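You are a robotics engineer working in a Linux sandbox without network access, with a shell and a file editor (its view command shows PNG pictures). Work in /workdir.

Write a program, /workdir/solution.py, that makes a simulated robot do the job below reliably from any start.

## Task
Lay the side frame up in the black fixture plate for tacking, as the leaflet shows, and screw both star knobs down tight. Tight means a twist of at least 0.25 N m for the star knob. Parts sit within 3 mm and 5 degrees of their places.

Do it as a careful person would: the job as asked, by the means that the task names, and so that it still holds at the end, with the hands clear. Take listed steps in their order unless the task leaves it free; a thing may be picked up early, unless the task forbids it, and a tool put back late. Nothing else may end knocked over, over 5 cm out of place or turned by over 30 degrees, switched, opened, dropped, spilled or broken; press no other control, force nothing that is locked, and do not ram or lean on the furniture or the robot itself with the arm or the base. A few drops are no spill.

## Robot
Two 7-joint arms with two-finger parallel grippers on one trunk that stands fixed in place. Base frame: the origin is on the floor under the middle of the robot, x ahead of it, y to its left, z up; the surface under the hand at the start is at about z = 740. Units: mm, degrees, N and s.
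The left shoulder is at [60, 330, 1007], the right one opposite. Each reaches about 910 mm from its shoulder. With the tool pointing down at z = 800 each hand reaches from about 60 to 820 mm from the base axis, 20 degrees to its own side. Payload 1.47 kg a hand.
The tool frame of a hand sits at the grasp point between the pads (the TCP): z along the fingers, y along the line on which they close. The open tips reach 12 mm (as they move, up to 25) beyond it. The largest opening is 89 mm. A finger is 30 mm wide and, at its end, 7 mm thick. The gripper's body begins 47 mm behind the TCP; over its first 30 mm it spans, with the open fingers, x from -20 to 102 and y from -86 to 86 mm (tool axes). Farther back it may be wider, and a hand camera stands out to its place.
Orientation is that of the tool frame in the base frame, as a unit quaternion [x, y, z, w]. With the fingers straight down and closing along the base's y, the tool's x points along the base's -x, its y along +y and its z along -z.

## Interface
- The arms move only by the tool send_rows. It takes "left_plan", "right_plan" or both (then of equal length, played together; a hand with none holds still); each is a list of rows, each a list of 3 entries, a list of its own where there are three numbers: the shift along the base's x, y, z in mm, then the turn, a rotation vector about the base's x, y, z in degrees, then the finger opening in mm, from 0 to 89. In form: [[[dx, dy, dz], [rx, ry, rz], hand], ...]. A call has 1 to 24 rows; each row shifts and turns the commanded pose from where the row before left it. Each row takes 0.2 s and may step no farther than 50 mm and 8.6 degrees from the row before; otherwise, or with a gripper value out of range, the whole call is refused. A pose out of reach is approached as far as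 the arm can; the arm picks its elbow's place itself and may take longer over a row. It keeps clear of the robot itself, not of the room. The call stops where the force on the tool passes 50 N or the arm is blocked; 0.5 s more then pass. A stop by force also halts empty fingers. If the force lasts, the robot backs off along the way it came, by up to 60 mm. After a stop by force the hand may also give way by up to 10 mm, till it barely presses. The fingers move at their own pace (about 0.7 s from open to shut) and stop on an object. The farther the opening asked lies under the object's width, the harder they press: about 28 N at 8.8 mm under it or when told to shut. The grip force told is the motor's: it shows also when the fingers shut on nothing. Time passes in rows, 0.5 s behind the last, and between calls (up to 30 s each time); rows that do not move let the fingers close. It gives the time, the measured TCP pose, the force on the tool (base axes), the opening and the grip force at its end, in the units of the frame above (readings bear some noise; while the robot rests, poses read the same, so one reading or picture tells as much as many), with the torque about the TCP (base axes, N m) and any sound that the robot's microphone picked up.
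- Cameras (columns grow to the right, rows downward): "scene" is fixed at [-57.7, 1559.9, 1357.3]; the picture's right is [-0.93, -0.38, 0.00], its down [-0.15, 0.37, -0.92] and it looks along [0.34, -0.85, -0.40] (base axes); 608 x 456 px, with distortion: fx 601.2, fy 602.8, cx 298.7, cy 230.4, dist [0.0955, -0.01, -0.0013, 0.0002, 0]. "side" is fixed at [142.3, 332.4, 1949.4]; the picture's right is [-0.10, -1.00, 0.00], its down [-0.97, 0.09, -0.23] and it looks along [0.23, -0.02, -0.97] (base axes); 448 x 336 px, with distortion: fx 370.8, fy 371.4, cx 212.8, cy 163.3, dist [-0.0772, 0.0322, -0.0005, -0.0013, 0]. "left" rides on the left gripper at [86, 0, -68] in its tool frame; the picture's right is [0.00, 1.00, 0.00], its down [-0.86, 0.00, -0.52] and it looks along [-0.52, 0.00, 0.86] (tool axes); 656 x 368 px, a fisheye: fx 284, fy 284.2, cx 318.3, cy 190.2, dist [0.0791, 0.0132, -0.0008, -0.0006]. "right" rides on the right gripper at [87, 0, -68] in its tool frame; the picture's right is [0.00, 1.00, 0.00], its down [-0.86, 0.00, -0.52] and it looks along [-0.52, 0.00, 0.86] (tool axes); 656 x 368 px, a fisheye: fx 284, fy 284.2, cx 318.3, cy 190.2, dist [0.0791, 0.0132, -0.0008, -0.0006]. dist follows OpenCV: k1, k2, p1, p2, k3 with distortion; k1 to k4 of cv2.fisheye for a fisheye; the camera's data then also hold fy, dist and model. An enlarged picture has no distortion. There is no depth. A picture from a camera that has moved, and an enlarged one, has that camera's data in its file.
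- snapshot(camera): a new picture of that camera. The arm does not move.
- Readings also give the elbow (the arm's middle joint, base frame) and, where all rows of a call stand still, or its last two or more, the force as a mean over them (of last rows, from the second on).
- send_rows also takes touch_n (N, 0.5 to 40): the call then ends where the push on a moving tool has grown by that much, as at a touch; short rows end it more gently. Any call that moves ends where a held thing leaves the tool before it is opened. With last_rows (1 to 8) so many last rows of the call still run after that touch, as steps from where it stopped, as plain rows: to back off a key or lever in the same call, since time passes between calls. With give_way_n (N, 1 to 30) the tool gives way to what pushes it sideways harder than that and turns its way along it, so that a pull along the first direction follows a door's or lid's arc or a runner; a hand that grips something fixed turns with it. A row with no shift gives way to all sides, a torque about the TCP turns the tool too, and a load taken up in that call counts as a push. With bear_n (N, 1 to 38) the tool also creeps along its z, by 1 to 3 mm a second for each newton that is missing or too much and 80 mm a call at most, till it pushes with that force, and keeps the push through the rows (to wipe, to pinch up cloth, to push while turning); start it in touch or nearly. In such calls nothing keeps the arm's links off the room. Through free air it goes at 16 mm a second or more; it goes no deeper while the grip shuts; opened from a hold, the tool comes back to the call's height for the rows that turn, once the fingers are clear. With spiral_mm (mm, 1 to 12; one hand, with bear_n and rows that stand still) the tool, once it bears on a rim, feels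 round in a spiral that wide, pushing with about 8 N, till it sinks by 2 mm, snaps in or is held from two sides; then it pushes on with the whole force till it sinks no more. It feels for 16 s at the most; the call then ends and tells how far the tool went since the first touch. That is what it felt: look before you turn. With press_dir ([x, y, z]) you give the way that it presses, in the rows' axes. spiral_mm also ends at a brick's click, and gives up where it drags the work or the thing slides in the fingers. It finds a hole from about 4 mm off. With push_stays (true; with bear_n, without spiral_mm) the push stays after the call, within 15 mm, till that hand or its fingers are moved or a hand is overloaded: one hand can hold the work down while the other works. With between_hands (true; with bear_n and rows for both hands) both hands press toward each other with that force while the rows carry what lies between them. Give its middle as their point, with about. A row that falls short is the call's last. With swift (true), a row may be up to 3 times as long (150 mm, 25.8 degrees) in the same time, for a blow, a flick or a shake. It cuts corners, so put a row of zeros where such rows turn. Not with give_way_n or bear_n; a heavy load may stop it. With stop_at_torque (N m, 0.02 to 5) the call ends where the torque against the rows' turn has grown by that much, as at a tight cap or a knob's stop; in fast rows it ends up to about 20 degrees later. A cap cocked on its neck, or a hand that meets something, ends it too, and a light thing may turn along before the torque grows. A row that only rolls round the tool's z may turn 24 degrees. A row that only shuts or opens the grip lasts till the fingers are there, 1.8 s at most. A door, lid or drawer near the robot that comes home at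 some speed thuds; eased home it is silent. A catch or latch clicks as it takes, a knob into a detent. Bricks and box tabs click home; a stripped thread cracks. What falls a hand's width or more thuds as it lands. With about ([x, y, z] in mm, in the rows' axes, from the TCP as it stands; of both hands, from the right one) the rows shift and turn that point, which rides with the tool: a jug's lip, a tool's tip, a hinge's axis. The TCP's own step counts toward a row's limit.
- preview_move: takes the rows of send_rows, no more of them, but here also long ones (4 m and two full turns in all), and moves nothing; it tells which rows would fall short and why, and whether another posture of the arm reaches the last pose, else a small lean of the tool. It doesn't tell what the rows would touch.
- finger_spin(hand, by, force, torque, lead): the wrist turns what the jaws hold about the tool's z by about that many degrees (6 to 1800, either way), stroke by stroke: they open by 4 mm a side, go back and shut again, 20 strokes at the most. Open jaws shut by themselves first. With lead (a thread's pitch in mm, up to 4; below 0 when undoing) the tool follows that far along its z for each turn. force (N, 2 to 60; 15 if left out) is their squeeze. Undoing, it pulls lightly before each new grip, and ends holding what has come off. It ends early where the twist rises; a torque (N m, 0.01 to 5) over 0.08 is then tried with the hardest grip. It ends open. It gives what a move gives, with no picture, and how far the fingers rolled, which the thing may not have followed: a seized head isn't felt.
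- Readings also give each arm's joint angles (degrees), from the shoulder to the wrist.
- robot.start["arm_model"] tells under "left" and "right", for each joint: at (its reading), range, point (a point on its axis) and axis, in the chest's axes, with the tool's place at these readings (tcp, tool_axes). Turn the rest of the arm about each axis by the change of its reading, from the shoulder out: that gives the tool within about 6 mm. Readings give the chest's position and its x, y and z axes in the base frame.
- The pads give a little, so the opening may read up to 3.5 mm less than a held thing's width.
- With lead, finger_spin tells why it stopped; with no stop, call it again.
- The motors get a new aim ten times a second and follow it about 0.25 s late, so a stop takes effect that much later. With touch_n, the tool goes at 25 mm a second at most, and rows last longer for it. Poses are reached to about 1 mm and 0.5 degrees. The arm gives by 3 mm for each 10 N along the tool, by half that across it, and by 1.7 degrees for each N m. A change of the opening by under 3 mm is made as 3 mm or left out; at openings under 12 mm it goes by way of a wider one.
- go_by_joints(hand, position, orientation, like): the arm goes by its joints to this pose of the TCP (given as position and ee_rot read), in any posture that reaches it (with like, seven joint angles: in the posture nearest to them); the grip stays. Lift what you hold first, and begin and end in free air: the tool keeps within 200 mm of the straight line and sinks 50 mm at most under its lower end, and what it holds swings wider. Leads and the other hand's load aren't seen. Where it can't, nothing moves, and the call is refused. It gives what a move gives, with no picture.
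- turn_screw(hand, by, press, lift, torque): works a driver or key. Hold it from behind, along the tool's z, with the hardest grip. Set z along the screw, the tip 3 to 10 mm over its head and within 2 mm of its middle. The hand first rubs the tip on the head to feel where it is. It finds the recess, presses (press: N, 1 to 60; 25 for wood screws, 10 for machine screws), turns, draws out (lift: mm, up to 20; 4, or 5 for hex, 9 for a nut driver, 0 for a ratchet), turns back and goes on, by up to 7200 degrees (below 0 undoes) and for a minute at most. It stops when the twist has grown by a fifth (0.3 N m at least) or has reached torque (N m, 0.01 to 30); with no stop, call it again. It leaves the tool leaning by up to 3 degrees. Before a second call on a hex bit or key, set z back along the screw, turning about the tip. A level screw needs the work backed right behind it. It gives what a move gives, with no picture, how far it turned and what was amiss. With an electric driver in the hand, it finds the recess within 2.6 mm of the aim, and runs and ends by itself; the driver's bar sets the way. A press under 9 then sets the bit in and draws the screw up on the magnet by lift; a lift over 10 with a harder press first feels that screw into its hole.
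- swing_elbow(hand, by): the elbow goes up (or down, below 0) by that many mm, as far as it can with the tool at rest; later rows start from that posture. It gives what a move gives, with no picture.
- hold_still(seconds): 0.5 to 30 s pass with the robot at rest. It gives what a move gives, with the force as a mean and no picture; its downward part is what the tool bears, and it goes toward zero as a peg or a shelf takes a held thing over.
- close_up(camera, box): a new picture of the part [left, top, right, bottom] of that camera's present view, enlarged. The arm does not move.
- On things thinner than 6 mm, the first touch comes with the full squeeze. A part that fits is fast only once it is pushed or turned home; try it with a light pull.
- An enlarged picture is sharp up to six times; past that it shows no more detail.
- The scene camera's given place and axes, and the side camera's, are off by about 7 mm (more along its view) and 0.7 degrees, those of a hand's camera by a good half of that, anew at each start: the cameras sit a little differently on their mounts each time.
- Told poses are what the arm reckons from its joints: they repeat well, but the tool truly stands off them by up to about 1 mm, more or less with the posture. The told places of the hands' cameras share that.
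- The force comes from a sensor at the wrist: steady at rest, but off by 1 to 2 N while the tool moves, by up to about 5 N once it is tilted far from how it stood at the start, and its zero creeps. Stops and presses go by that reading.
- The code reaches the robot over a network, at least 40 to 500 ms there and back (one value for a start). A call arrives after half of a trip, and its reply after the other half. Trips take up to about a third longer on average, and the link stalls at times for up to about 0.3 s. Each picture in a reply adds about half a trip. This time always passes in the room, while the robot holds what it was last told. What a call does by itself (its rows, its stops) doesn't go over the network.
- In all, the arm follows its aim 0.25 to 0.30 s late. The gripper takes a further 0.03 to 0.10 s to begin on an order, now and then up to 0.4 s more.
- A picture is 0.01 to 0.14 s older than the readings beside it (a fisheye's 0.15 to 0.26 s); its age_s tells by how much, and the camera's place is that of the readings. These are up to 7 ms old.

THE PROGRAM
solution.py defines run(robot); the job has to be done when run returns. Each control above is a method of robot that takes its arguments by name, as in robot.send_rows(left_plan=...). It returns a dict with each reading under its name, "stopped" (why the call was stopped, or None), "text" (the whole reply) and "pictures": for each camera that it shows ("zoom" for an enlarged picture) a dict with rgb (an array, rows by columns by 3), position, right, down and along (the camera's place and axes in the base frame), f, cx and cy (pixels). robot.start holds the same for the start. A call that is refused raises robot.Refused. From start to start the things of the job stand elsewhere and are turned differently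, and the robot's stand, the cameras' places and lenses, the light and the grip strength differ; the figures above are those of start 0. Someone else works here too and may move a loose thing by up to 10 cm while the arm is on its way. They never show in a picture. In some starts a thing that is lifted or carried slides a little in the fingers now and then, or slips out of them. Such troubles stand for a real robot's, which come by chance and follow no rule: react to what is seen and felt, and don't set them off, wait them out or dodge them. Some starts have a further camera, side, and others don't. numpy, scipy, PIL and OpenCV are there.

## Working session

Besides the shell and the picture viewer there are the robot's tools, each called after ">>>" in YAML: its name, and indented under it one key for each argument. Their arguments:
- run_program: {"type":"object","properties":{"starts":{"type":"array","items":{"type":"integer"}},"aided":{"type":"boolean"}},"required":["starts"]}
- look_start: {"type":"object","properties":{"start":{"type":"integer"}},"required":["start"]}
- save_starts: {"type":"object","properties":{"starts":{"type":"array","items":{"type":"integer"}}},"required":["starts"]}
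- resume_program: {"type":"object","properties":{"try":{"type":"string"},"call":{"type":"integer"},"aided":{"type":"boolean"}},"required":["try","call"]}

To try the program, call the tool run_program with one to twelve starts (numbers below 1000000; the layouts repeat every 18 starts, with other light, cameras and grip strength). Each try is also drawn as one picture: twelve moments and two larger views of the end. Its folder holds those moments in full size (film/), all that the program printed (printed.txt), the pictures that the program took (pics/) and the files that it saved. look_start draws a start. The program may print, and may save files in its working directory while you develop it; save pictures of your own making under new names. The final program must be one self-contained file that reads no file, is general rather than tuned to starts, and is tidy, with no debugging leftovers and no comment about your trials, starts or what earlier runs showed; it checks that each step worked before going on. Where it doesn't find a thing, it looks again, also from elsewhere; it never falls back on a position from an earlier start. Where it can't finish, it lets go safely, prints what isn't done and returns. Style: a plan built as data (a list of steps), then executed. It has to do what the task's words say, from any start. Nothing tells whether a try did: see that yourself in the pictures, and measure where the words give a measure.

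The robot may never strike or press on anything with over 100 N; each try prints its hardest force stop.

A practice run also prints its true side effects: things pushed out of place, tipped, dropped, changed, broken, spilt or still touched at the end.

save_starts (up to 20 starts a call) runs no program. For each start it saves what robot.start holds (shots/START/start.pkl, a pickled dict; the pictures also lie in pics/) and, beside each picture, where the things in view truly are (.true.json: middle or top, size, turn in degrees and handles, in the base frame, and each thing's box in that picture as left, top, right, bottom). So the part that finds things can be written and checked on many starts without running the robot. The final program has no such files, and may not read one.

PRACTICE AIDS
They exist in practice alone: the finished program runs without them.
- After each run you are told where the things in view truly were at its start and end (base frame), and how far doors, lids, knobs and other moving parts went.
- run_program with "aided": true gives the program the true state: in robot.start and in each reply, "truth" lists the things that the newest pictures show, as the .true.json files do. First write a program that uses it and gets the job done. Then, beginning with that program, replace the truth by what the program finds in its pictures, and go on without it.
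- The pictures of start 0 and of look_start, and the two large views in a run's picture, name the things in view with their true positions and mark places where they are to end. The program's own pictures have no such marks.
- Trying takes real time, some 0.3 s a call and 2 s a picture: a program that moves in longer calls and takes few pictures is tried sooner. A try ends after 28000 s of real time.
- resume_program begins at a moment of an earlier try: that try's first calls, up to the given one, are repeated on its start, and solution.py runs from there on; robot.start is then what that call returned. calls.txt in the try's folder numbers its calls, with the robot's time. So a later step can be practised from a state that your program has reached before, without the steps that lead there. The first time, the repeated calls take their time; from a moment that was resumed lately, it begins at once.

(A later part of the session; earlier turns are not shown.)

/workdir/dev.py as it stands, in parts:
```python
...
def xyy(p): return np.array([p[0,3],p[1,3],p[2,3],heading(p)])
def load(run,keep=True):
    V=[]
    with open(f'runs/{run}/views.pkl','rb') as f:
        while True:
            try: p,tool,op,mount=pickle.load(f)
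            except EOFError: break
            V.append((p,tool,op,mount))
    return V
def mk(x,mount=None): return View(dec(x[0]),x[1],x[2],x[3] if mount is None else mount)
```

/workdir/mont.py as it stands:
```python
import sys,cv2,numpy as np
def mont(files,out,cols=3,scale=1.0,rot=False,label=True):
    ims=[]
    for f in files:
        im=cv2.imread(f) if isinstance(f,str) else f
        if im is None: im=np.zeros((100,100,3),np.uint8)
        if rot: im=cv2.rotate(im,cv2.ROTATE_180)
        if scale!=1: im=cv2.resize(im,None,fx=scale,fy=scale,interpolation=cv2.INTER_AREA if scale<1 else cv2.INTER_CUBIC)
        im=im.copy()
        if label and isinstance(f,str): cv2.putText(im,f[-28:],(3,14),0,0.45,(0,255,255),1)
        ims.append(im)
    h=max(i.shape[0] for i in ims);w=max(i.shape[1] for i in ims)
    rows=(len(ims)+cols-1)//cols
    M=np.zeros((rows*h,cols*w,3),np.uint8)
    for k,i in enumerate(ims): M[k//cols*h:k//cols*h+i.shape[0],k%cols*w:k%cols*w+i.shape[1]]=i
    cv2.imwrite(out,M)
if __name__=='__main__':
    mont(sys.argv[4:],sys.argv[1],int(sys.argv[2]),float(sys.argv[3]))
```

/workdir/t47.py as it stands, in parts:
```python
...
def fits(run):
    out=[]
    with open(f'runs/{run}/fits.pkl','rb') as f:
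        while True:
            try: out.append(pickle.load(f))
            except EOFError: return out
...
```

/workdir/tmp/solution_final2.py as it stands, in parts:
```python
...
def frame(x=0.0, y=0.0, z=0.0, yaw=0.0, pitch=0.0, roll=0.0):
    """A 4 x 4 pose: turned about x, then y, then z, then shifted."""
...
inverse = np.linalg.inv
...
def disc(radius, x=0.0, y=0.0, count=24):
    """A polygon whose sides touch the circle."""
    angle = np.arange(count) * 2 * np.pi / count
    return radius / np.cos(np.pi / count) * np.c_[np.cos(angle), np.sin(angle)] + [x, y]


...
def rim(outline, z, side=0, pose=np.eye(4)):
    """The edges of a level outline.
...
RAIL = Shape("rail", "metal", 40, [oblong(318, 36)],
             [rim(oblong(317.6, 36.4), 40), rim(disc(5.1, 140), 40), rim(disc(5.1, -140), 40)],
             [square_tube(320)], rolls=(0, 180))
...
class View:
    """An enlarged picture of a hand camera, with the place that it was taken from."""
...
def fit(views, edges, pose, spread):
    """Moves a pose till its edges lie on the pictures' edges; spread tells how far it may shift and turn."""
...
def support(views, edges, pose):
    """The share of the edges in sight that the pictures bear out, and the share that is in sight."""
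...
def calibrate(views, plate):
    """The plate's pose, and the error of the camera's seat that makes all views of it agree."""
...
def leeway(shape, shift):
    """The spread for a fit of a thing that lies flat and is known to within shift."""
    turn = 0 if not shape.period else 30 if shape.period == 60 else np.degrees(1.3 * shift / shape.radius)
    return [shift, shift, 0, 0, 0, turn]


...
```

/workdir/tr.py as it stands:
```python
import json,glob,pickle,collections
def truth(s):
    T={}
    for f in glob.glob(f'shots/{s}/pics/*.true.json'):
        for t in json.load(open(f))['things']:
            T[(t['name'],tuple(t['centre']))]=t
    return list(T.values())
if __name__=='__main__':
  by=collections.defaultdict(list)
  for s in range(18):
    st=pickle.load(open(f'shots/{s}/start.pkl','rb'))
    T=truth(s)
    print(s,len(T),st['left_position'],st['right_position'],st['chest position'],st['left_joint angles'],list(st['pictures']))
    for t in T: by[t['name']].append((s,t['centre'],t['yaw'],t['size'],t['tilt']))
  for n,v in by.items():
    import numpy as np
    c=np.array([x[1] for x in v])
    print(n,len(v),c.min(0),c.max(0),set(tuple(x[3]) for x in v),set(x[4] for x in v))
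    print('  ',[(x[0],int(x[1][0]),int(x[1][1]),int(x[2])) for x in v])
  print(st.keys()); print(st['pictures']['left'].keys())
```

View /workdir/tmp/a.png

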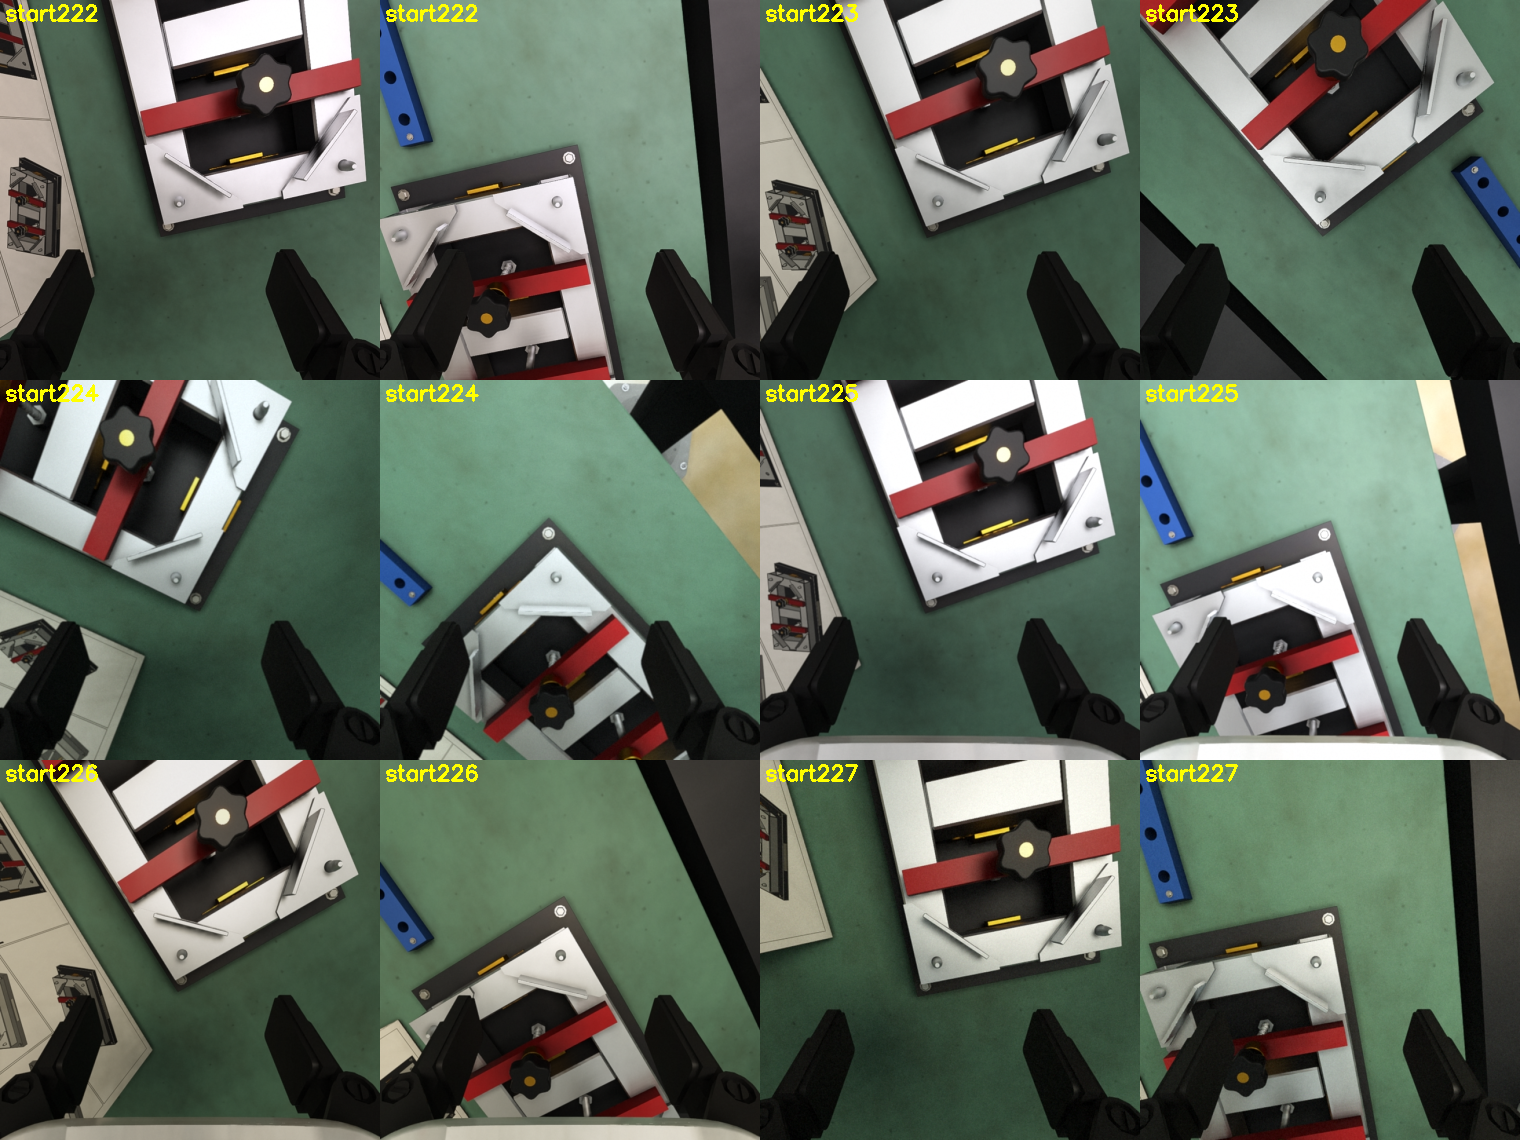

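>>> run_program:
  starts: [228,229,230,231,232,233]
  aided: false

```text
start 228: the program ran to its end; ended at 1384 s after 643 calls; force stops 0; side effects: none; picture: runs/036_start228/film.png
truly, at the start (base frame, mm): locating pin middle [703.0, 257.0, 782.0], turned -69.0 degrees; corner gusset middle [360.0, 464.0, 751.0], turned 162.0 degrees; locating pin middle [704.0, 53.0, 782.0], turned -3.0 degrees; corner gusset middle [481.0, 454.0, 751.0], turned 120.0 degrees; locating pin middle [761.0, -242.0, 782.0], turned 15.0 degrees; corner gusset middle [607.0, 446.0, 751.0], turned -64.0 degrees; locating pin middle [826.0, -21.0, 782.0], turned -82.0 degrees; corner gusset middle [381.0, 194.0, 751.0], turned 142.0 degrees; short cross tube middle [412.0, -47.0, 760.0], turned -2.0 degrees; short cross tube middle [388.0, -124.0, 760.0], turned -15.0 degrees; short cross tube middle [402.0, -280.0, 760.0], turned 66.0 degrees; drilled rail middle [470.0, 555.0, 760.0], turned 0.0 degrees; clamp bar middle [515.0, -117.0, 747.0], turned -83.0 degrees; thrust collar middle [428.0, 64.0, 746.0], turned 13.0 degrees; drilled rail middle [517.0, 668.0, 760.0], turned 7.0 degrees; clamp bar middle [572.0, -346.0, 747.0], turned -32.0 degrees
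truly, at the end (base frame, mm): locating pin middle [635.0, 60.0, 789.0], turned -79.0 degrees; corner gusset middle [495.0, 80.0, 824.0], turned -180.0 degrees; locating pin middle [635.0, 340.0, 789.0], turned 19.0 degrees; corner gusset middle [616.0, 319.0, 824.0], turned 0.0 degrees; locating pin middle [475.0, 60.0, 789.0], turned 45.0 degrees; corner gusset middle [616.0, 80.0, 824.0], turned -90.0 degrees; locating pin middle [475.0, 340.0, 789.0], turned -38.0 degrees; corner gusset middle [494.0, 319.0, 824.0], turned 90.0 degrees; short cross tube middle [555.0, 200.0, 793.0], turned 0.0 degrees; short cross tube middle [556.0, 340.0, 793.0], turned 0.0 degrees; short cross tube middle [553.0, 60.0, 793.0], turned -180.0 degrees; drilled rail middle [636.0, 199.0, 793.0], turned -90.0 degrees; clamp bar middle [555.0, 261.0, 820.0], turned 0.0 degrees; thrust collar middle [555.0, 138.0, 833.0], turned 29.0 degrees; drilled rail middle [474.0, 200.0, 793.0], turned -90.0 degrees; clamp bar middle [555.0, 137.0, 820.0], turned 0.0 degrees
rail (80, 0): the rail is no longer where it was
gusset (80, 140): the gusset slipped out of the fingers
collar (0, 62): the collar slipped out of the fingers

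start 229: the program ran to its end; ended at 1167 s after 581 calls; force stops 0; side effects: none; picture: runs/036_start229/film.png
truly, at the start (base frame, mm): locating pin middle [523.0, 80.0, 782.0], turned -74.0 degrees; corner gusset middle [333.0, 574.0, 751.0], turned -10.0 degrees; locating pin middle [694.0, -58.0, 782.0], turned 56.0 degrees; corner gusset middle [498.0, 526.0, 751.0], turned 7.0 degrees; locating pin middle [522.0, -67.0, 782.0], turned 57.0 degrees; corner gusset middle [740.0, 497.0, 751.0], turned -72.0 degrees; locating pin middle [793.0, -76.0, 782.0], turned -111.0 degrees; corner gusset middle [365.0, 221.0, 751.0], turned -47.0 degrees; short cross tube middle [404.0, 38.0, 760.0], turned 11.0 degrees; short cross tube middle [392.0, -44.0, 760.0], turned -3.0 degrees; short cross tube middle [393.0, -123.0, 760.0], turned 8.0 degrees; drilled rail middle [529.0, 670.0, 760.0], turned -2.0 degrees; clamp bar middle [455.0, -209.0, 747.0], turned -4.0 degrees; thrust collar middle [365.0, 426.0, 746.0], turned -86.0 degrees; drilled rail middle [471.0, 760.0, 760.0], turned -7.0 degrees; clamp bar middle [581.0, -30.0, 747.0], turned -90.0 degrees
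truly, at the end (base frame, mm): locating pin middle [635.0, 440.0, 789.0], turned -29.0 degrees; corner gusset middle [495.0, 420.0, 824.0], turned 90.0 degrees; locating pin middle [475.0, 440.0, 789.0], turned 100.0 degrees; corner gusset middle [495.0, 181.0, 824.0], turned 180.0 degrees; locating pin middle [635.0, 160.0, 789.0], turned 87.0 degrees; corner gusset middle [615.0, 180.0, 824.0], turned -90.0 degrees; locating pin middle [475.0, 160.0, 789.0], turned -82.0 degrees; corner gusset middle [615.0, 420.0, 824.0], turned 0.0 degrees; short cross tube middle [554.0, 301.0, 793.0], turned 0.0 degrees; short cross tube middle [556.0, 441.0, 793.0], turned 0.0 degrees; short cross tube middle [555.0, 160.0, 793.0], turned 0.0 degrees; drilled rail middle [635.0, 300.0, 793.0], turned -90.0 degrees; clamp bar middle [555.0, 362.0, 820.0], turned 0.0 degrees; thrust collar middle [555.0, 238.0, 833.0], turned -116.0 degrees; drilled rail middle [474.0, 300.0, 793.0], turned -90.0 degrees; clamp bar middle [555.0, 238.0, 820.0], turned 0.0 degrees

start 230: the program ran to its end; ended at 1242 s after 631 calls; force stops 0; side effects: none; picture: runs/036_start230/film.png
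truly, at the start (base frame, mm): locating pin middle [683.0, 130.0, 782.0], turned -82.0 degrees; corner gusset middle [384.0, 347.0, 751.0], turned -93.0 degrees; locating pin middle [533.0, -349.0, 782.0], turned -30.0 degrees; corner gusset middle [509.0, 351.0, 751.0], turned 124.0 degrees; locating pin middle [684.0, -215.0, 782.0], turned -120.0 degrees; corner gusset middle [644.0, 359.0, 751.0], turned 106.0 degrees; locating pin middle [786.0, -266.0, 782.0], turned -53.0 degrees; corner gusset middle [356.0, 93.0, 751.0], turned -24.0 degrees; short cross tube middle [392.0, -136.0, 760.0], turned 9.0 degrees; short cross tube middle [395.0, -439.0, 760.0], turned -6.0 degrees; short cross tube middle [436.0, -331.0, 760.0], turned -69.0 degrees; drilled rail middle [491.0, 466.0, 760.0], turned -3.0 degrees; clamp bar middle [514.0, -217.0, 747.0], turned -86.0 degrees; thrust collar middle [369.0, 270.0, 746.0], turned 68.0 degrees; drilled rail middle [681.0, 574.0, 760.0], turned 13.0 degrees; clamp bar middle [579.0, -225.0, 747.0], turned -87.0 degrees
truly, at the end (base frame, mm): locating pin middle [635.0, 240.0, 789.0], turned -67.0 degrees; corner gusset middle [615.0, -20.0, 824.0], turned -90.0 degrees; locating pin middle [635.0, -40.0, 789.0], turned 2.0 degrees; corner gusset middle [495.0, -20.0, 824.0], turned 180.0 degrees; locating pin middle [475.0, 241.0, 789.0], turned -75.0 degrees; corner gusset middle [495.0, 221.0, 824.0], turned 90.0 degrees; locating pin middle [475.0, -39.0, 789.0], turned -15.0 degrees; corner gusset middle [615.0, 220.0, 824.0], turned 0.0 degrees; short cross tube middle [556.0, 240.0, 793.0], turned 0.0 degrees; short cross tube middle [555.0, -40.0, 793.0], turned 0.0 degrees; short cross tube middle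 [555.0, 100.0, 793.0], turned 0.0 degrees; drilled rail middle [475.0, 101.0, 793.0], turned -90.0 degrees; clamp bar middle [554.0, 162.0, 820.0], turned 0.0 degrees; thrust collar middle [555.0, 38.0, 833.0], turned 53.0 degrees; drilled rail middle [636.0, 100.0, 793.0], turned -90.0 degrees; clamp bar middle [555.0, 38.0, 820.0], turned 0.0 degrees
gusset (-80, -140): the gusset slipped out of the fingers

start 231: the program ran to its end; ended at 1252 s after 592 calls; force stops 0; side effects: none; picture: runs/036_start231/film.png
truly, at the start (base frame, mm): locating pin middle [737.0, 22.0, 782.0], turned 85.0 degrees; corner gusset middle [437.0, 550.0, 751.0], turned -81.0 degrees; locating pin middle [746.0, 143.0, 782.0], turned 16.0 degrees; corner gusset middle [574.0, 493.0, 751.0], turned -87.0 degrees; locating pin middle [465.0, -237.0, 782.0], turned 46.0 degrees; corner gusset middle [716.0, 472.0, 751.0], turned 12.0 degrees; locating pin middle [798.0, -54.0, 782.0], turned 174.0 degrees; corner gusset middle [442.0, 253.0, 751.0], turned 120.0 degrees; short cross tube middle [596.0, -272.0, 760.0], turned 29.0 degrees; short cross tube middle [438.0, -93.0, 760.0], turned 3.0 degrees; short cross tube middle [476.0, -160.0, 760.0], turned 5.0 degrees; drilled rail middle [661.0, 617.0, 760.0], turned 3.0 degrees; clamp bar middle [574.0, -46.0, 747.0], turned -94.0 degrees; thrust collar middle [461.0, 136.0, 746.0], turned -139.0 degrees; drilled rail middle [582.0, 738.0, 760.0], turned 167.0 degrees; clamp bar middle [633.0, -61.0, 747.0], turned -89.0 degrees
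truly, at the end (base frame, mm): locating pin middle [524.0, 391.0, 789.0], turned 105.0 degrees; corner gusset middle [665.0, 371.0, 824.0], turned 0.0 degrees; locating pin middle [685.0, 110.0, 789.0], turned 15.0 degrees; corner gusset middle [665.0, 131.0, 824.0], turned -90.0 degrees; locating pin middle [685.0, 390.0, 789.0], turned 105.0 degrees; corner gusset middle [545.0, 371.0, 824.0], turned 90.0 degrees; locating pin middle [525.0, 110.0, 789.0], turned 165.0 degrees; corner gusset middle [545.0, 131.0, 824.0], turned 180.0 degrees; short cross tube middle [606.0, 111.0, 793.0], turned 0.0 degrees; short cross tube middle [606.0, 391.0, 793.0], turned 0.0 degrees; short cross tube middle [604.0, 251.0, 793.0], turned 0.0 degrees; drilled rail middle [686.0, 250.0, 793.0], turned -90.0 degrees; clamp bar middle [604.0, 313.0, 820.0], turned 0.0 degrees; thrust collar middle [605.0, 189.0, 833.0], turned -123.0 degrees; drilled rail middle [524.0, 250.0, 793.0], turned 90.0 degrees; clamp bar middle [606.0, 189.0, 820.0], turned 0.0 degrees

start 232: the program ran to its end; ended at 1743 s after 609 calls; force stops 0; side effects: none; picture: runs/036_start232/film.png
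truly, at the start (base frame, mm): locating pin middle [254.0, 36.0, 782.0], turned 160.0 degrees; corner gusset middle [293.0, 385.0, 751.0], turned -175.0 degrees; locating pin middle [580.0, -207.0, 782.0], turned 85.0 degrees; corner gusset middle [419.0, 407.0, 751.0], turned 162.0 degrees; locating pin middle [605.0, -159.0, 782.0], turned 149.0 degrees; corner gusset middle [606.0, 417.0, 751.0], turned -164.0 degrees; locating pin middle [380.0, -52.0, 782.0], turned -46.0 degrees; corner gusset middle [290.0, 165.0, 751.0], turned 100.0 degrees; short cross tube middle [271.0, -104.0, 760.0], turned 6.0 degrees; short cross tube middle [278.0, -353.0, 760.0], turned 163.0 degrees; short cross tube middle [523.0, -373.0, 760.0], turned 167.0 degrees; drilled rail middle [405.0, 510.0, 760.0], turned 0.0 degrees; clamp bar middle [418.0, -180.0, 747.0], turned -90.0 degrees; thrust collar middle [280.0, -22.0, 746.0], turned 58.0 degrees; drilled rail middle [403.0, 659.0, 760.0], turned 170.0 degrees; clamp bar middle [475.0, -157.0, 747.0], turned -90.0 degrees
truly, at the end (base frame, mm): locating pin middle [535.0, 10.0, 789.0], turned -25.0 degrees; corner gusset middle [293.0, 385.0, 751.0], turned -175.0 degrees; locating pin middle [375.0, 290.0, 789.0], turned 29.0 degrees; corner gusset middle [416.0, 401.0, 751.0], turned 163.0 degrees; locating pin middle [375.0, 10.0, 789.0], turned 149.0 degrees; corner gusset middle [607.0, 418.0, 751.0], turned -165.0 degrees; locating pin middle [535.0, 290.0, 789.0], turned 110.0 degrees; corner gusset middle [290.0, 165.0, 751.0], turned 100.0 degrees; short cross tube middle [271.0, -104.0, 760.0], turned 6.0 degrees; short cross tube middle [278.0, -353.0, 760.0], turned 163.0 degrees; short cross tube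 middle [523.0, -373.0, 760.0], turned 167.0 degrees; drilled rail middle [624.0, 476.0, 760.0], turned -30.0 degrees; clamp bar middle [418.0, -180.0, 747.0], turned -90.0 degrees; thrust collar middle [280.0, -22.0, 746.0], turned 58.0 degrees; drilled rail middle [403.0, 659.0, 760.0], turned 170.0 degrees; clamp bar middle [475.0, -157.0, 747.0], turned -90.0 degrees
pin (-80, 140): the pin did not go home
pin (-80, 140): the pin is not in its place
rail (80, 0): the rail slipped out of the fingers
rail (80, 0): the rail is no longer where it was
rail (80, 0): the rail is no longer where it was
rail (80, 0): the rail is no longer where it was
rail (80, 0): the rail is no longer where it was
rail (80, 0): the rail is no longer where it was
rail (80, 0): the rail is no longer where it was
rail (80, 0): the rail did not go home
rail (80, 0): the rail is not in its place
rail (80, 0): the rail did not go home
rail (80, 0): the rail is not in its place
rail (80, 0): the rail did not go home
rail (80, 0): the rail is not in its place
Stopped: too many tries at the rail (80, 0). Not done: rail (80, 0), rail (-80, 0), cross tube (0, 140), cross tube (0, 0), cross tube (0, -140), gusset (80, 140), gusset (80, -140), gusset (-80, 140), gusset (-80, -140), clamp bar (0, 62), clamp bar (0, -62), collar (0, 62), collar (0, -62), star knob (0, 62), star knob (0, -62)

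start 233: the program ran to its end; ended at 1478 s after 706 calls; force stops 0; side effects: none; picture: runs/036_start233/film.png
truly, at the start (base frame, mm): locating pin middle [305.0, -48.0, 782.0], turned 11.0 degrees; corner gusset middle [273.0, 361.0, 751.0], turned -100.0 degrees; locating pin middle [602.0, 35.0, 782.0], turned -22.0 degrees; corner gusset middle [416.0, 367.0, 751.0], turned -80.0 degrees; locating pin middle [551.0, -372.0, 782.0], turned 59.0 degrees; corner gusset middle [533.0, 361.0, 751.0], turned -161.0 degrees; locating pin middle [576.0, -321.0, 782.0], turned 75.0 degrees; corner gusset middle [300.0, 87.0, 751.0], turned 91.0 degrees; short cross tube middle [413.0, -396.0, 760.0], turned -35.0 degrees; short cross tube middle [601.0, -120.0, 760.0], turned 87.0 degrees; short cross tube middle [286.0, -383.0, 760.0], turned -127.0 degrees; drilled rail middle [373.0, 450.0, 760.0], turned 0.0 degrees; clamp bar middle [303.0, -227.0, 747.0], turned 156.0 degrees; thrust collar middle [282.0, 181.0, 746.0], turned 88.0 degrees; drilled rail middle [449.0, 551.0, 760.0], turned 13.0 degrees; clamp bar middle [452.0, -189.0, 747.0], turned -96.0 degrees
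truly, at the end (base frame, mm): locating pin middle [535.0, -40.0, 789.0], turned 25.0 degrees; corner gusset middle [395.0, -20.0, 824.0], turned -180.0 degrees; locating pin middle [535.0, 240.0, 789.0], turned -6.0 degrees; corner gusset middle [515.0, 220.0, 824.0], turned 0.0 degrees; locating pin middle [375.0, -40.0, 789.0], turned 105.0 degrees; corner gusset middle [516.0, -20.0, 824.0], turned -90.0 degrees; locating pin middle [375.0, 240.0, 789.0], turned 135.0 degrees; corner gusset middle [395.0, 220.0, 824.0], turned 90.0 degrees; short cross tube middle [456.0, -40.0, 793.0], turned 0.0 degrees; short cross tube middle [455.0, 240.0, 793.0], turned -180.0 degrees; short cross tube middle [454.0, 100.0, 793.0], turned 0.0 degrees; drilled rail middle [374.0, 100.0, 793.0], turned -90.0 degrees; clamp bar middle [456.0, 161.0, 820.0], turned 180.0 degrees; thrust collar middle [456.0, 38.0, 833.0], turned 87.0 degrees; drilled rail middle [536.0, 100.0, 793.0], turned -90.0 degrees; clamp bar middle [455.0, 38.0, 820.0], turned 0.0 degrees
rail (-80, 0): the fingers met something on their way to the rail
rail (-80, 0): the rail is no longer where it was
cross tube (0, -140): the cross tube slipped out of the fingers
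star knob (0, -62): the star knob slipped out of the fingers
```

View /workdir/runs/036_start232/film.png

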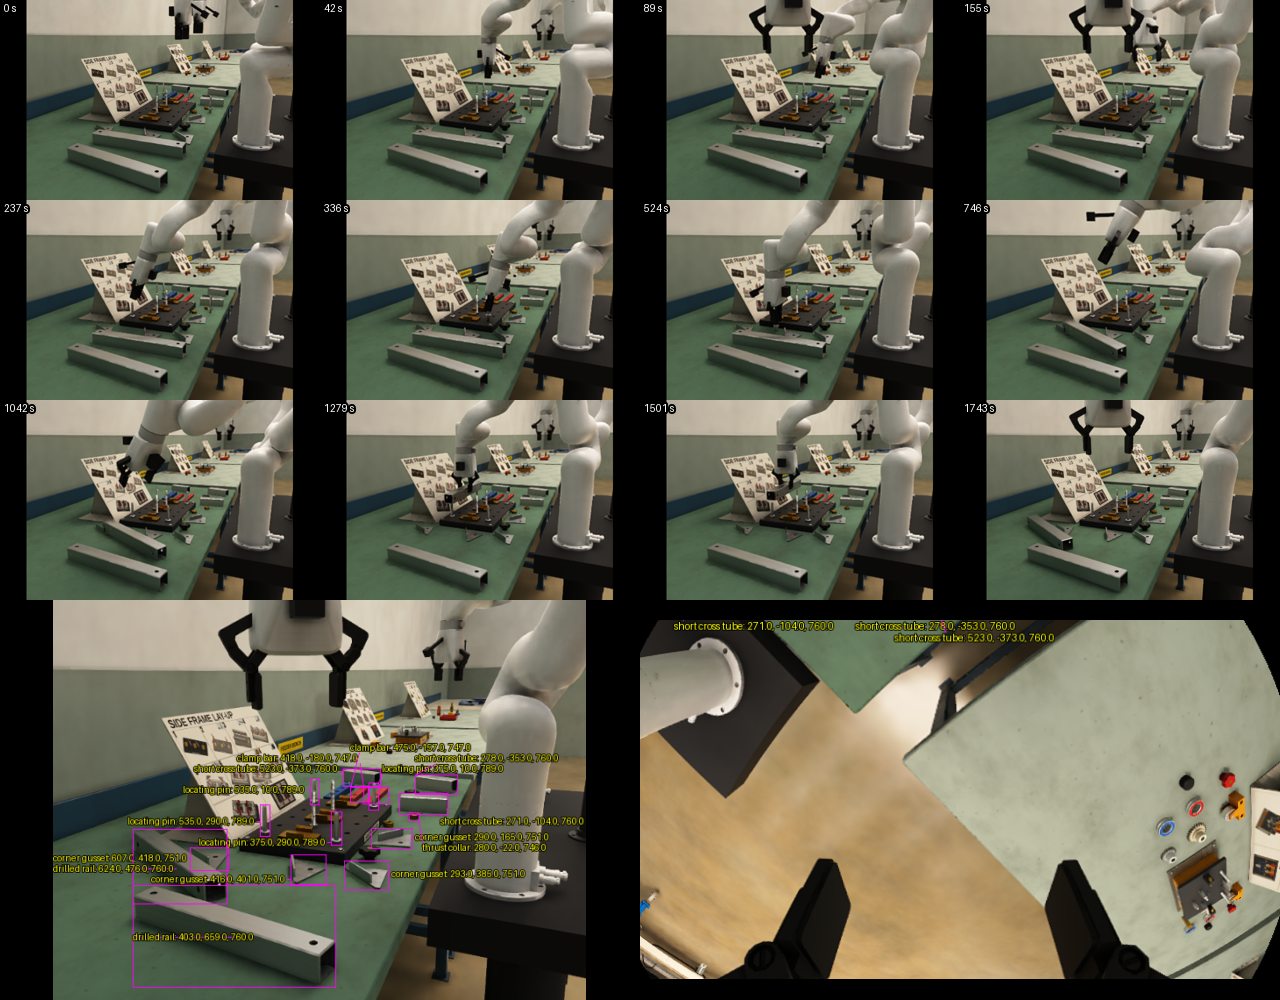

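```bash
cd /workdir && cat > pics.py <<'E'
import sys,glob,cv2,json,numpy as np
r=sys.argv[1]
ps=sorted(glob.glob(f'runs/{r}/pics/*_zoom.png'),key=lambda p:int(p.split('/')[-1].split('_')[0]))
calls=[l.split() for l in open(f'runs/{r}/calls.txt') if 'close_up' in l]
if len(sys.argv)==2:
    for k,(p,c) in enumerate(zip(ps,calls)):
        j=json.load(open(p[:-3]+'json')); print(f"{k}:c{c[0]}:{float(c[1]):.0f}s:{[round(x) for x in j['position']]}".replace(' ',''),end='  ')
    sys.exit()
nums=[int(a) for a in sys.argv[2:]]; c=2 if len(nums)<=4 else 3 if len(nums)<=9 else 4; w=1280//c; ims=[]
for n in nums:
    im=cv2.resize(cv2.imread(ps[n]),(w,w),interpolation=cv2.INTER_AREA); cv2.putText(im,f"{n} c{calls[n][0]}",(5,20),0,0.7,(0,255,255),2); ims.append(im)
while len(ims)%c: ims.append(np.zeros_like(ims[0]))
cv2.imwrite('tmp/a.png',np.vstack([np.hstack(ims[i:i+c]) for i in range(0,len(ims),c)]))
E
python3 pics.py 036_start232
```

```text
0:c8:20s:[500,229,1199]  1:c10:24s:[437,391,978]  2:c12:28s:[467,329,997]  3:c14:32s:[452,152,1014]  4:c18:38s:[405,-67,998]  5:c22:44s:[388,-12,978]  6:c26:55s:[283,298,1190]  7:c30:63s:[334,630,1190]  8:c32:66s:[594,579,1188]  9:c38:82s:[375,38,979]  10:c40:86s:[400,177,1013]  11:c42:90s:[482,19,999]  12:c46:96s:[467,-37,980]  13:c48:103s:[283,0,1190]  14:c50:108s:[332,-330,1191]  15:c54:114s:[592,-279,1190]  16:c56:137s:[530,108,1103]  17:c58:141s:[573,51,1110]  18:c62:148s:[614,-7,1104]  19:c67:161s:[181,154,1103]  20:c69:166s:[253,151,1111]  21:c73:173s:[306,104,1103]  22:c79:201s:[379,-51,970]  23:c81:206s:[440,-113,932]  24:c97:239s:[572,289,965]  25:c101:256s:[250,34,970]  26:c103:261s:[296,-40,932]  27:c118:292s:[566,-10,965]  28:c122:306s:[580,-208,972]  29:c124:309s:[624,-252,954]  30:c209:486s:[373,250,966]  31:c213:492s:[460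,288,949]  32:c217:499s:[373,202,948]  33:c221:513s:[474,374,972]  34:c223:517s:[560,375,931]  35:c237:546s:[395,258,965]  36:c239:560s:[604,-159,971]  37:c241:563s:[649,-204,955]  38:c257:594s:[401,-18,965]  39:c261:608s:[406,506,1069]  40:c263:612s:[490,508,904]  41:c275:636s:[390,466,1103]  42:c279:645s:[428,403,1109]  43:c283:652s:[417,335,1102]  44:c285:656s:[439,242,1120]  45:c289:664s:[496,436,1175]  46:c291:667s:[692,486,1120]  47:c293:672s:[356,582,1119]  48:c297:712s:[444,476,1068]  49:c301:722s:[396,530,1102]  50:c305:729s:[443,474,1110]  51:c309:737s:[444,404,1102]  52:c311:742s:[402,291,1080]  53:c315:749s:[424,492,1135]  54:c317:752s:[607,574,1080]  55:c319:758s:[259,610,1080]  56:c323:796s:[443,474,1068]  57:c327:806s:[396,529,1104]  58:c331:814s:[443,476,1110]  59:c335:821s:[444,404,1102]  60:c337:826s:[412,288,1119]  61:c341:834s:[439,489,1175]  62:c343:837s:[625,566,1120]  63:c345:842s:[278,610,1120]  64:c349:879s:[443,475,1068]  65:c353:888s:[395,530,1102]  66:c357:896s:[443,475,1109]  67:c361:904s:[443,405,1102]  68:c363:909s:[401,276,1079]  69:c367:916s:[431,475,1136]  70:c369:920s:[618,551,1080]  71:c371:925s:[273,601,1080]  72:c375:963s:[442,476,1069]  73:c379:972s:[396,529,1103]  74:c383:980s:[444,476,1109]  75:c387:988s:[443,404,1103]  76:c389:993s:[396,280,1080]  77:c393:1000s:[423,481,1136]  78:c395:1004s:[609,556,1079]  79:c397:1009s:[262,602,1078]  80:c401:1046s:[443,477,1068]  81:c405:1056s:[395,530,1102]  82:c409:1063s:[442,476,1108]  83:c413:1071s:[444,405,1102]  84:c415:1076s:[404,284,1090]  85:c419:1084s:[432,485,1145]  86:c421:1087s:[617,562,1089]  87:c423:1092s:[270,606,1090]  88:c427:1130s:[444,476,1069]  89:c431:1140s:[396,530,1104]  90:c435:1147s:[443,476,1108]  91:c439:1155s:[444,404,1102]  92:c441:1160s:[416,287,1120]  93:c445:1167s:[443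,489,1176]  94:c447:1170s:[629,565,1120]  95:c449:1176s:[282,610,1119]  96:c462:1235s:[525,549,1068]  97:c464:1239s:[607,526,904]  98:c502:1384s:[580,122,1085]  99:c506:1390s:[595,255,1062]  100:c508:1395s:[639,87,1062]  101:c510:1405s:[625,475,1068]  102:c512:1408s:[699,428,904]  103:c550:1553s:[580,122,1086]  104:c552:1558s:[594,255,1063]  105:c556:1564s:[641,88,1062]  106:c558:1575s:[625,475,1068]  107:c560:1578s:[699,429,904]  108:c602:1727s:[580,121,1086]  109:c604:1732s:[595,255,1063]  110:c608:1738s:[639,86,1062]  
```

```bash
cd /workdir && python3 pics.py 036_start232 39 41 43 45 48 49 53 88 93 96 97 101
```

```text
(no output)
```

View /workdir/tmp/a.png

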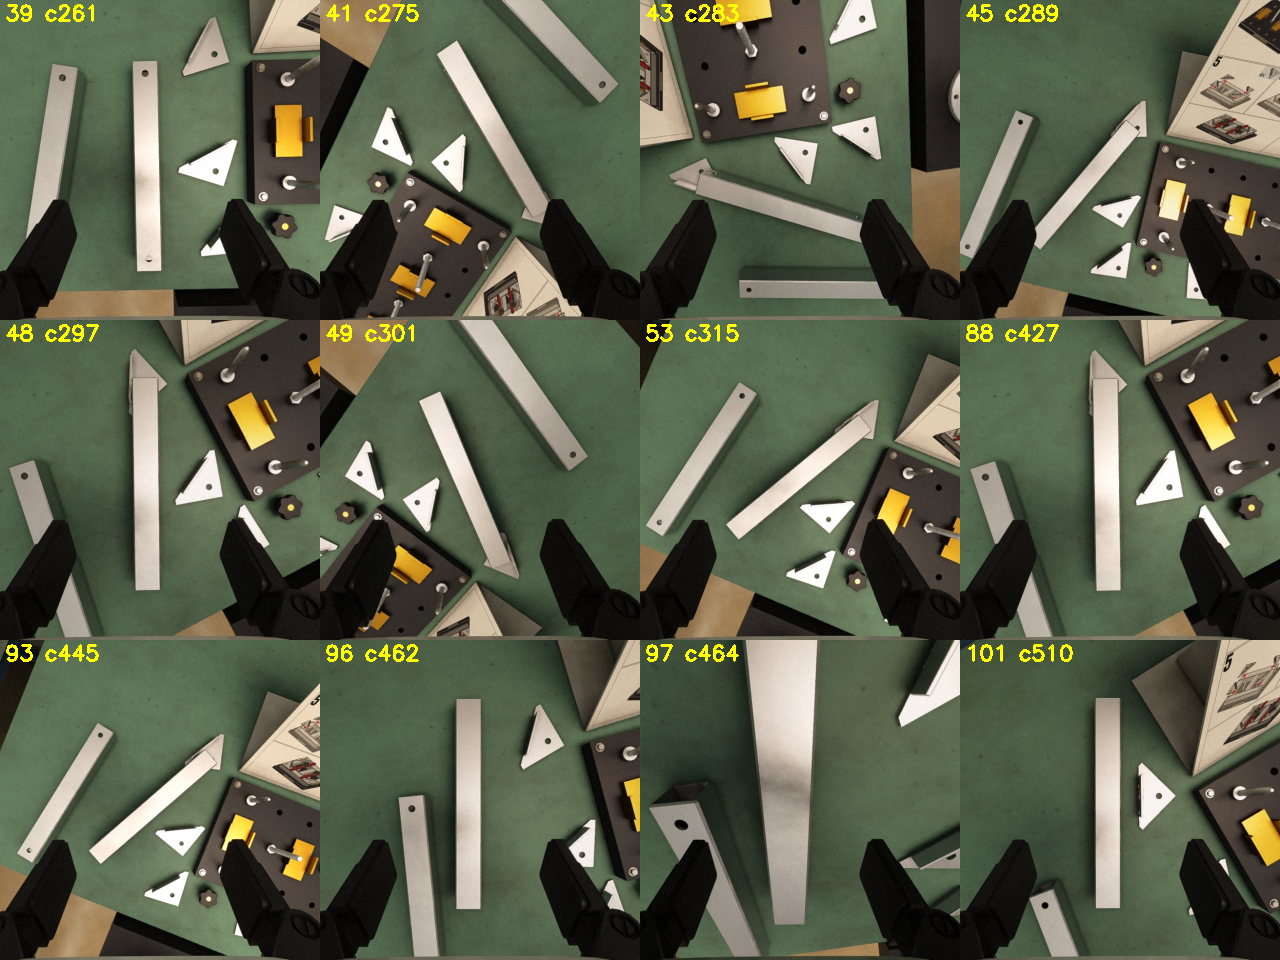

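```bash
cd /workdir && sed -n 20,60p dev.py; cat > t51.py <<'E'
# hole support on upright rails in recorded views
exec(open('/workdir/dev.py').read())
import os
HOLE=rim(disc(5.1),40)
def load(path):
    out=[]
    with open(path,'rb') as f:
        while True:
            try: out.append(pickle.load(f))
            except Exception: return out
def holes(v,pose):
    r=[]
    for x in (140,-140):
        p=fit([v],HOLE,pose@frame(x),[6,4,0,0,0,0]); b,s=support([v],HOLE,p); r.append(round(float(b*s),2) if s>0.5 else None)
    return r
for run in sys.argv[1:]:
    if not os.path.exists(f'runs/{run}/bench.pkl'): continue
    V=load(f'runs/{run}/views.pkl'); b=pickle.load(open(f'runs/{run}/bench.pkl','rb'))
    out=[]
    for who,name,n,pose,r,spread,about in load(f'runs/{run}/fits.pkl'):
        if name=='RAIL' and who=='refit':
            v=mk(V[n],V[n][3]); out.append((n,holes(v,r)))
    sv=[]
    for nme,p in b['loose']:
        if nme=='rail': sv.append(sorted([h for k in range(9) for h in holes(mk(V[k],b['mounts'][0]),p) if h is not None],reverse=True)[:4])
    print(run,out,'survey',sv,flush=True)
E
python3 t51.py $(ls -d runs/029* runs/030* runs/031* | xargs -n1 basename) | cut -c1-260
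```

```text
    return im
def xyy(p): return np.array([p[0,3],p[1,3],p[2,3],heading(p)])
def load(run,keep=True):
    V=[]
    with open(f'runs/{run}/views.pkl','rb') as f:
        while True:
            try: p,tool,op,mount=pickle.load(f)
            except EOFError: break
            V.append((p,tool,op,mount))
    return V
def mk(x,mount=None): return View(dec(x[0]),x[1],x[2],x[3] if mount is None else mount)
029_start111 [(28, [1.0, 0.5]), (29, [None, 1.0]), (31, [0.96, 0.5]), (32, [None, 0.96])] survey [[0.88, 0.83, 0.79, 0.71], [1.0, 0.92, 0.88, 0.83]]
029_start112 [(33, [0.92, 0.92]), (34, [None, 0.96]), (36, [0.96, 0.83]), (37, [None, 0.88])] survey [[1.0, 1.0, 1.0, 0.83], [1.0, 1.0, 1.0, 0.96]]
029_start113 [(54, [1.0, 1.0]), (55, [None, 0.96]), (57, [1.0, 0.96]), (58, [None, 1.0])] survey [[1.0, 1.0, 1.0, 0.88], [0.96, 0.96, 0.83, 0.67]]
029_start114 [(47, [0.92, 0.58]), (48, [None, 0.75]), (50, [0.88, 0.92]), (51, [0.83, None])] survey [[1.0, 0.96, 0.92, 0.79], [1.0, 0.96, 0.92, 0.88]]
029_start115 [(28, [0.83, 0.46]), (29, [None, 0.83]), (31, [0.83, 0.46]), (32, [None, 0.62])] survey [[0.88, 0.83, 0.5, 0.46], [0.5, 0.42, 0.42]]
029_start116 [(34, [0.75, 0.46]), (38, [0.83, 0.46]), (39, [None, 0.96]), (41, [0.83, 0.96]), (42, [None, 0.75])] survey [[0.96, 0.92, 0.33], [0.83, 0.83, 0.67, 0.5]]
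030_start117 [(28, [0.96, 0.92]), (29, [None, 0.83]), (31, [0.96, 0.75]), (32, [None, 0.83])] survey [[1.0, 0.88, 0.88, 0.83], [0.96, 0.92, 0.79]]
030_start118 [(28, [1.0, 0.5]), (29, [None, 1.0]), (31, [1.0, 0.54]), (32, [None, 0.92])] survey [[0.96, 0.92, 0.83], [0.96, 0.92, 0.88, 0.88]]
030_start119 [(28, [0.96, 0.5]), (29, [None, 0.83]), (31, [1.0, 0.5]), (32, [None, 0.75])] survey [[0.88, 0.88, 0.83, 0.5], [1.0, 0.96, 0.83, 0.71]]
030_start120 [(28, [1.0, 0.5]), (29, [None, 0.92]), (31, [1.0, 0.5]), (32, [None, 0.96])] survey [[0.96, 0.92, 0.88, 0.88], [1.0, 0.88, 0.79]]
030_start121 [(28, [1.0, 0.5]), (29, [None, 0.88]), (31, [1.0, 0.42]), (32, [None, 0.88])] survey [[0.92, 0.88, 0.88, 0.75], [1.0, 0.58, 0.46, 0.38]]
030_start122 [(28, [0.83, 0.75]), (29, [None, 1.0]), (31, [0.92, 1.0]), (32, [None, 0.75])] survey [[1.0, 1.0, 0.96, 0.96], [1.0, 1.0, 1.0, 1.0]]
031_start123 [(28, [0.88, 0.5]), (29, [None, 0.0]), (33, [0.96, 0.83]), (34, [None, 1.0]), (36, [1.0, 0.54]), (37, [None, 0.83])] survey [[1.0, 1.0, 0.92, 0.83], [1.0, 0.92, 0.92, 0.62]]
031_start124 [(28, [0.88, 0.5]), (29, [None, 0.96]), (31, [0.88, 0.38]), (32, [None, 0.75])] survey [[0.79, 0.75, 0.71, 0.46], [0.92, 0.83, 0.29]]
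031_start125 [(50, [1.0, 0.58]), (51, [None, 1.0]), (55, [0.96, 1.0]), (56, [None, 1.0]), (74, [0.96, 0.75]), (75, [None, 1.0]), (77, [1.0, 0.54]), (78, [None, 1.0])] survey [[1.0, 0.96, 0.96, 0.96], [0.96, 0.92, 0.92, 0.92]]
031_start126 [(28, [0.96, 0.54]), (29, [None, 1.0]), (31, [1.0, 0.54]), (32, [None, 0.83])] survey [[1.0, 1.0, 1.0, 0.92], [1.0, 1.0, 0.96]]
031_start127 [(28, [1.0, 0.5]), (29, [None, 0.96]), (31, [0.92, 0.46]), (32, [None, 0.88])] survey [[1.0, 0.75, 0.54], [0.96, 0.96, 0.71, 0.62]]
031_start128 [(28, [0.92, 0.5]), (29, [None, 1.0]), (31, [1.0, 0.5]), (32, [None, 1.0])] survey [[1.0, 0.96, 0.92, 0.92], [1.0, 0.88, 0.79, 0.79]]
```

>>> save_starts:
  starts: [232]

```text
shots/232: start.pkl, pics/000_scene.true.json, pics/000_right.true.json, pics/000_left.true.json, pics/000_side.true.json
```

```bash
cd /workdir && cat > fv.py <<'E'
# views rebuilt from the pictures of a final-build try
exec(open('/workdir/dev.py').read())
import json
def pics(run): return sorted(glob.glob(f'runs/{run}/pics/*_zoom.png'),key=lambda p:int(p.split('/')[-1].split('_')[0]))
_p=load('031_start124')[0]; _v=mk(_p); CAM=inverse(_p[1])@_v.told
def view(run,n,mount=np.zeros(6)):
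    p=pics(run)[n]; j=json.load(open(p[:-3]+'json')); j['rgb']=cv2.imread(p)[:,:,::-1].copy()
    told=frame(*j['position']); told[:3,:3]=Rotation.from_matrix(np.transpose([j['right'],j['down'],j['along']])).as_matrix()
    return View(j,told@inverse(CAM),88.7,mount)
E
cat > t52.py <<'E'
exec(open('/workdir/fv.py').read())
run='036_start232'; HOLE=rim(disc(5.1),40)
vs=[view(run,k) for k in range(6)]
plate,mount=calibrate(vs,frame(455,150,740)); print(xyy(plate),mount); pickle.dump((plate,mount),open('tmp/m232.pkl','wb'))
def holes(v,pose):
    r=[]
    for x in (140,-140):
        p=fit([v],HOLE,pose@frame(x),[6,4,0,0,0,0]); b,s=support([v],HOLE,p); r.append(round(float(b*s),2) if s>0.5 else None)
    return r
for ks,g in ((range(41,56),frame(444,476,740,-26)),((96,97),frame(525,549,740,-16)),((101,102,106,107),frame(625,475,740,-30))):
    for k in ks:
        v=view(run,k,mount); p=fit([v],RAIL.edges,g,leeway(RAIL,8)); print(k,xyy(p),np.round(support([v],RAIL.edges,p),2),np.round(support([v],RAIL.ends,p),2),holes(v,p))
E
python3 t52.py
```

```text
[453.69 149.28 740.    -0.06] [-2.28 -0.35 -3.5  -0.73  0.    0.31]
41 [442.58 478.15 740.   -27.09] [0.44 0.97] [0.3  0.92] [0.0, 0.0]
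42 [444.29 477.55 740.   -27.09] [0.57 0.82] [0.53 0.75] [0.0, None]
43 [443.77 477.57 740.   -27.01] [0.44 0.87] [0.37 0.68] [0.0, 0.0]
44 [440.82 475.99 740.   -27.67] [0.35 1.  ] [0.52 1.  ] [0.0, 0.0]
45 [443.35 477.47 740.   -27.23] [0.6  0.78] [0.6  0.62] [0.0, None]
46 [442.29 476.82 740.   -27.62] [0.42 1.  ] [0.3 1. ] [0.0, 0.33]
47 [442.92 477.9  740.   -27.26] [0.47 1.  ] [0.3 1. ] [0.0, 0.0]
48 [445.51 476.78 740.   -27.29] [0.45 1.  ] [0.3 1. ] [0.0, 0.0]
49 [442.6  477.64 740.   -27.26] [0.42 1.  ] [0.28 1.  ] [0.0, 0.0]
50 [443.91 477.39 740.   -27.19] [0.47 0.94] [0.35 0.85] [0.0, 0.0]
51 [444.1  476.85 740.   -27.17] [0.5  0.92] [0.38 0.8 ] [0.0, 0.0]
52 [442.56 477.41 740.   -26.73] [0.42 1.  ] [0.55 1.  ] [0.0, 0.0]
53 [444.5  476.83 740.   -27.27] [0.47 1.  ] [0.3 1. ] [0.0, 0.0]
54 [443.38 475.47 740.   -27.83] [0.56 1.  ] [0.57 1.  ] [0.0, 0.0]
55 [442.89 477.8  740.   -27.26] [0.45 1.  ] [0.3 1. ] [0.0, 0.0]
96 [524.31 549.18 740.   -15.43] [0.6 1. ] [0.6 1. ] [0.0, 0.0]
97 [524.31 550.07 740.   -15.24] [0.66 0.63] [0.6 0.5] [None, 0.0]
101 [625.18 473.22 740.   -30.66] [0.55 1.  ] [0.6 1. ] [0.0, 0.0]
102 [626.59 473.11 740.   -30.45] [0.64 0.63] [0.55 0.5 ] [None, 0.0]
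106 [624.21 473.68 740.   -30.29] [0.57 1.  ] [0.6 1. ] [0.0, 0.0]
107 [624.72 474.46 740.   -30.07] [0.66 0.63] [0.6 0.5] [None, 0.0]
```

```bash
cd /workdir && sed -n 124,150p runs/036_start232/calls.txt | awk '{printf "%s:%s:%s  ", $1,$2,substr($4,1,5)}'; cat > tmp/diag.py <<'E'
import numpy as np
def run(robot):
    s=robot.start
    side="left" if s["left_opening"]<20 else "right"
    print(side, s.get(side+"_position"), s.get(side+"_ee_rot"), s.get(side+"_opening"), s.get(side+"_wrist_force"), s.get("stopped"))
    r=robot.close_up(camera=side, box=[238,120,398,280])
    r=robot.snapshot(camera=side)
    tr=r.get("truth")
    if isinstance(tr,dict): tr=tr.get("things",tr)
    for t in tr or []:
        if "pin" in t.get("name",""): print({k:v for k,v in t.items() if k!="box"})
E
cp tmp/diag.py solution.py
```

```text
124:308.9:close  125:310.4:send_  126:311.8:send_  127:316.1:send_  128:317.4:send_  129:319.1:send_  130:325.1:send_  131:327.1:send_  132:329.6:send_  133:332.0:send_  134:333.3:send_  135:336.4:send_  136:339.6:send_  137:341.1:send_  138:342.2:send_  139:344.6:send_  140:345.9:send_  141:349.2:send_  142:352.3:send_  143:353.7:send_  144:355.0:send_  145:356.1:send_  146:357.1:send_  147:359.5:send_  148:360.8:send_  149:364.0:send_  150:367.3:send_  
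```

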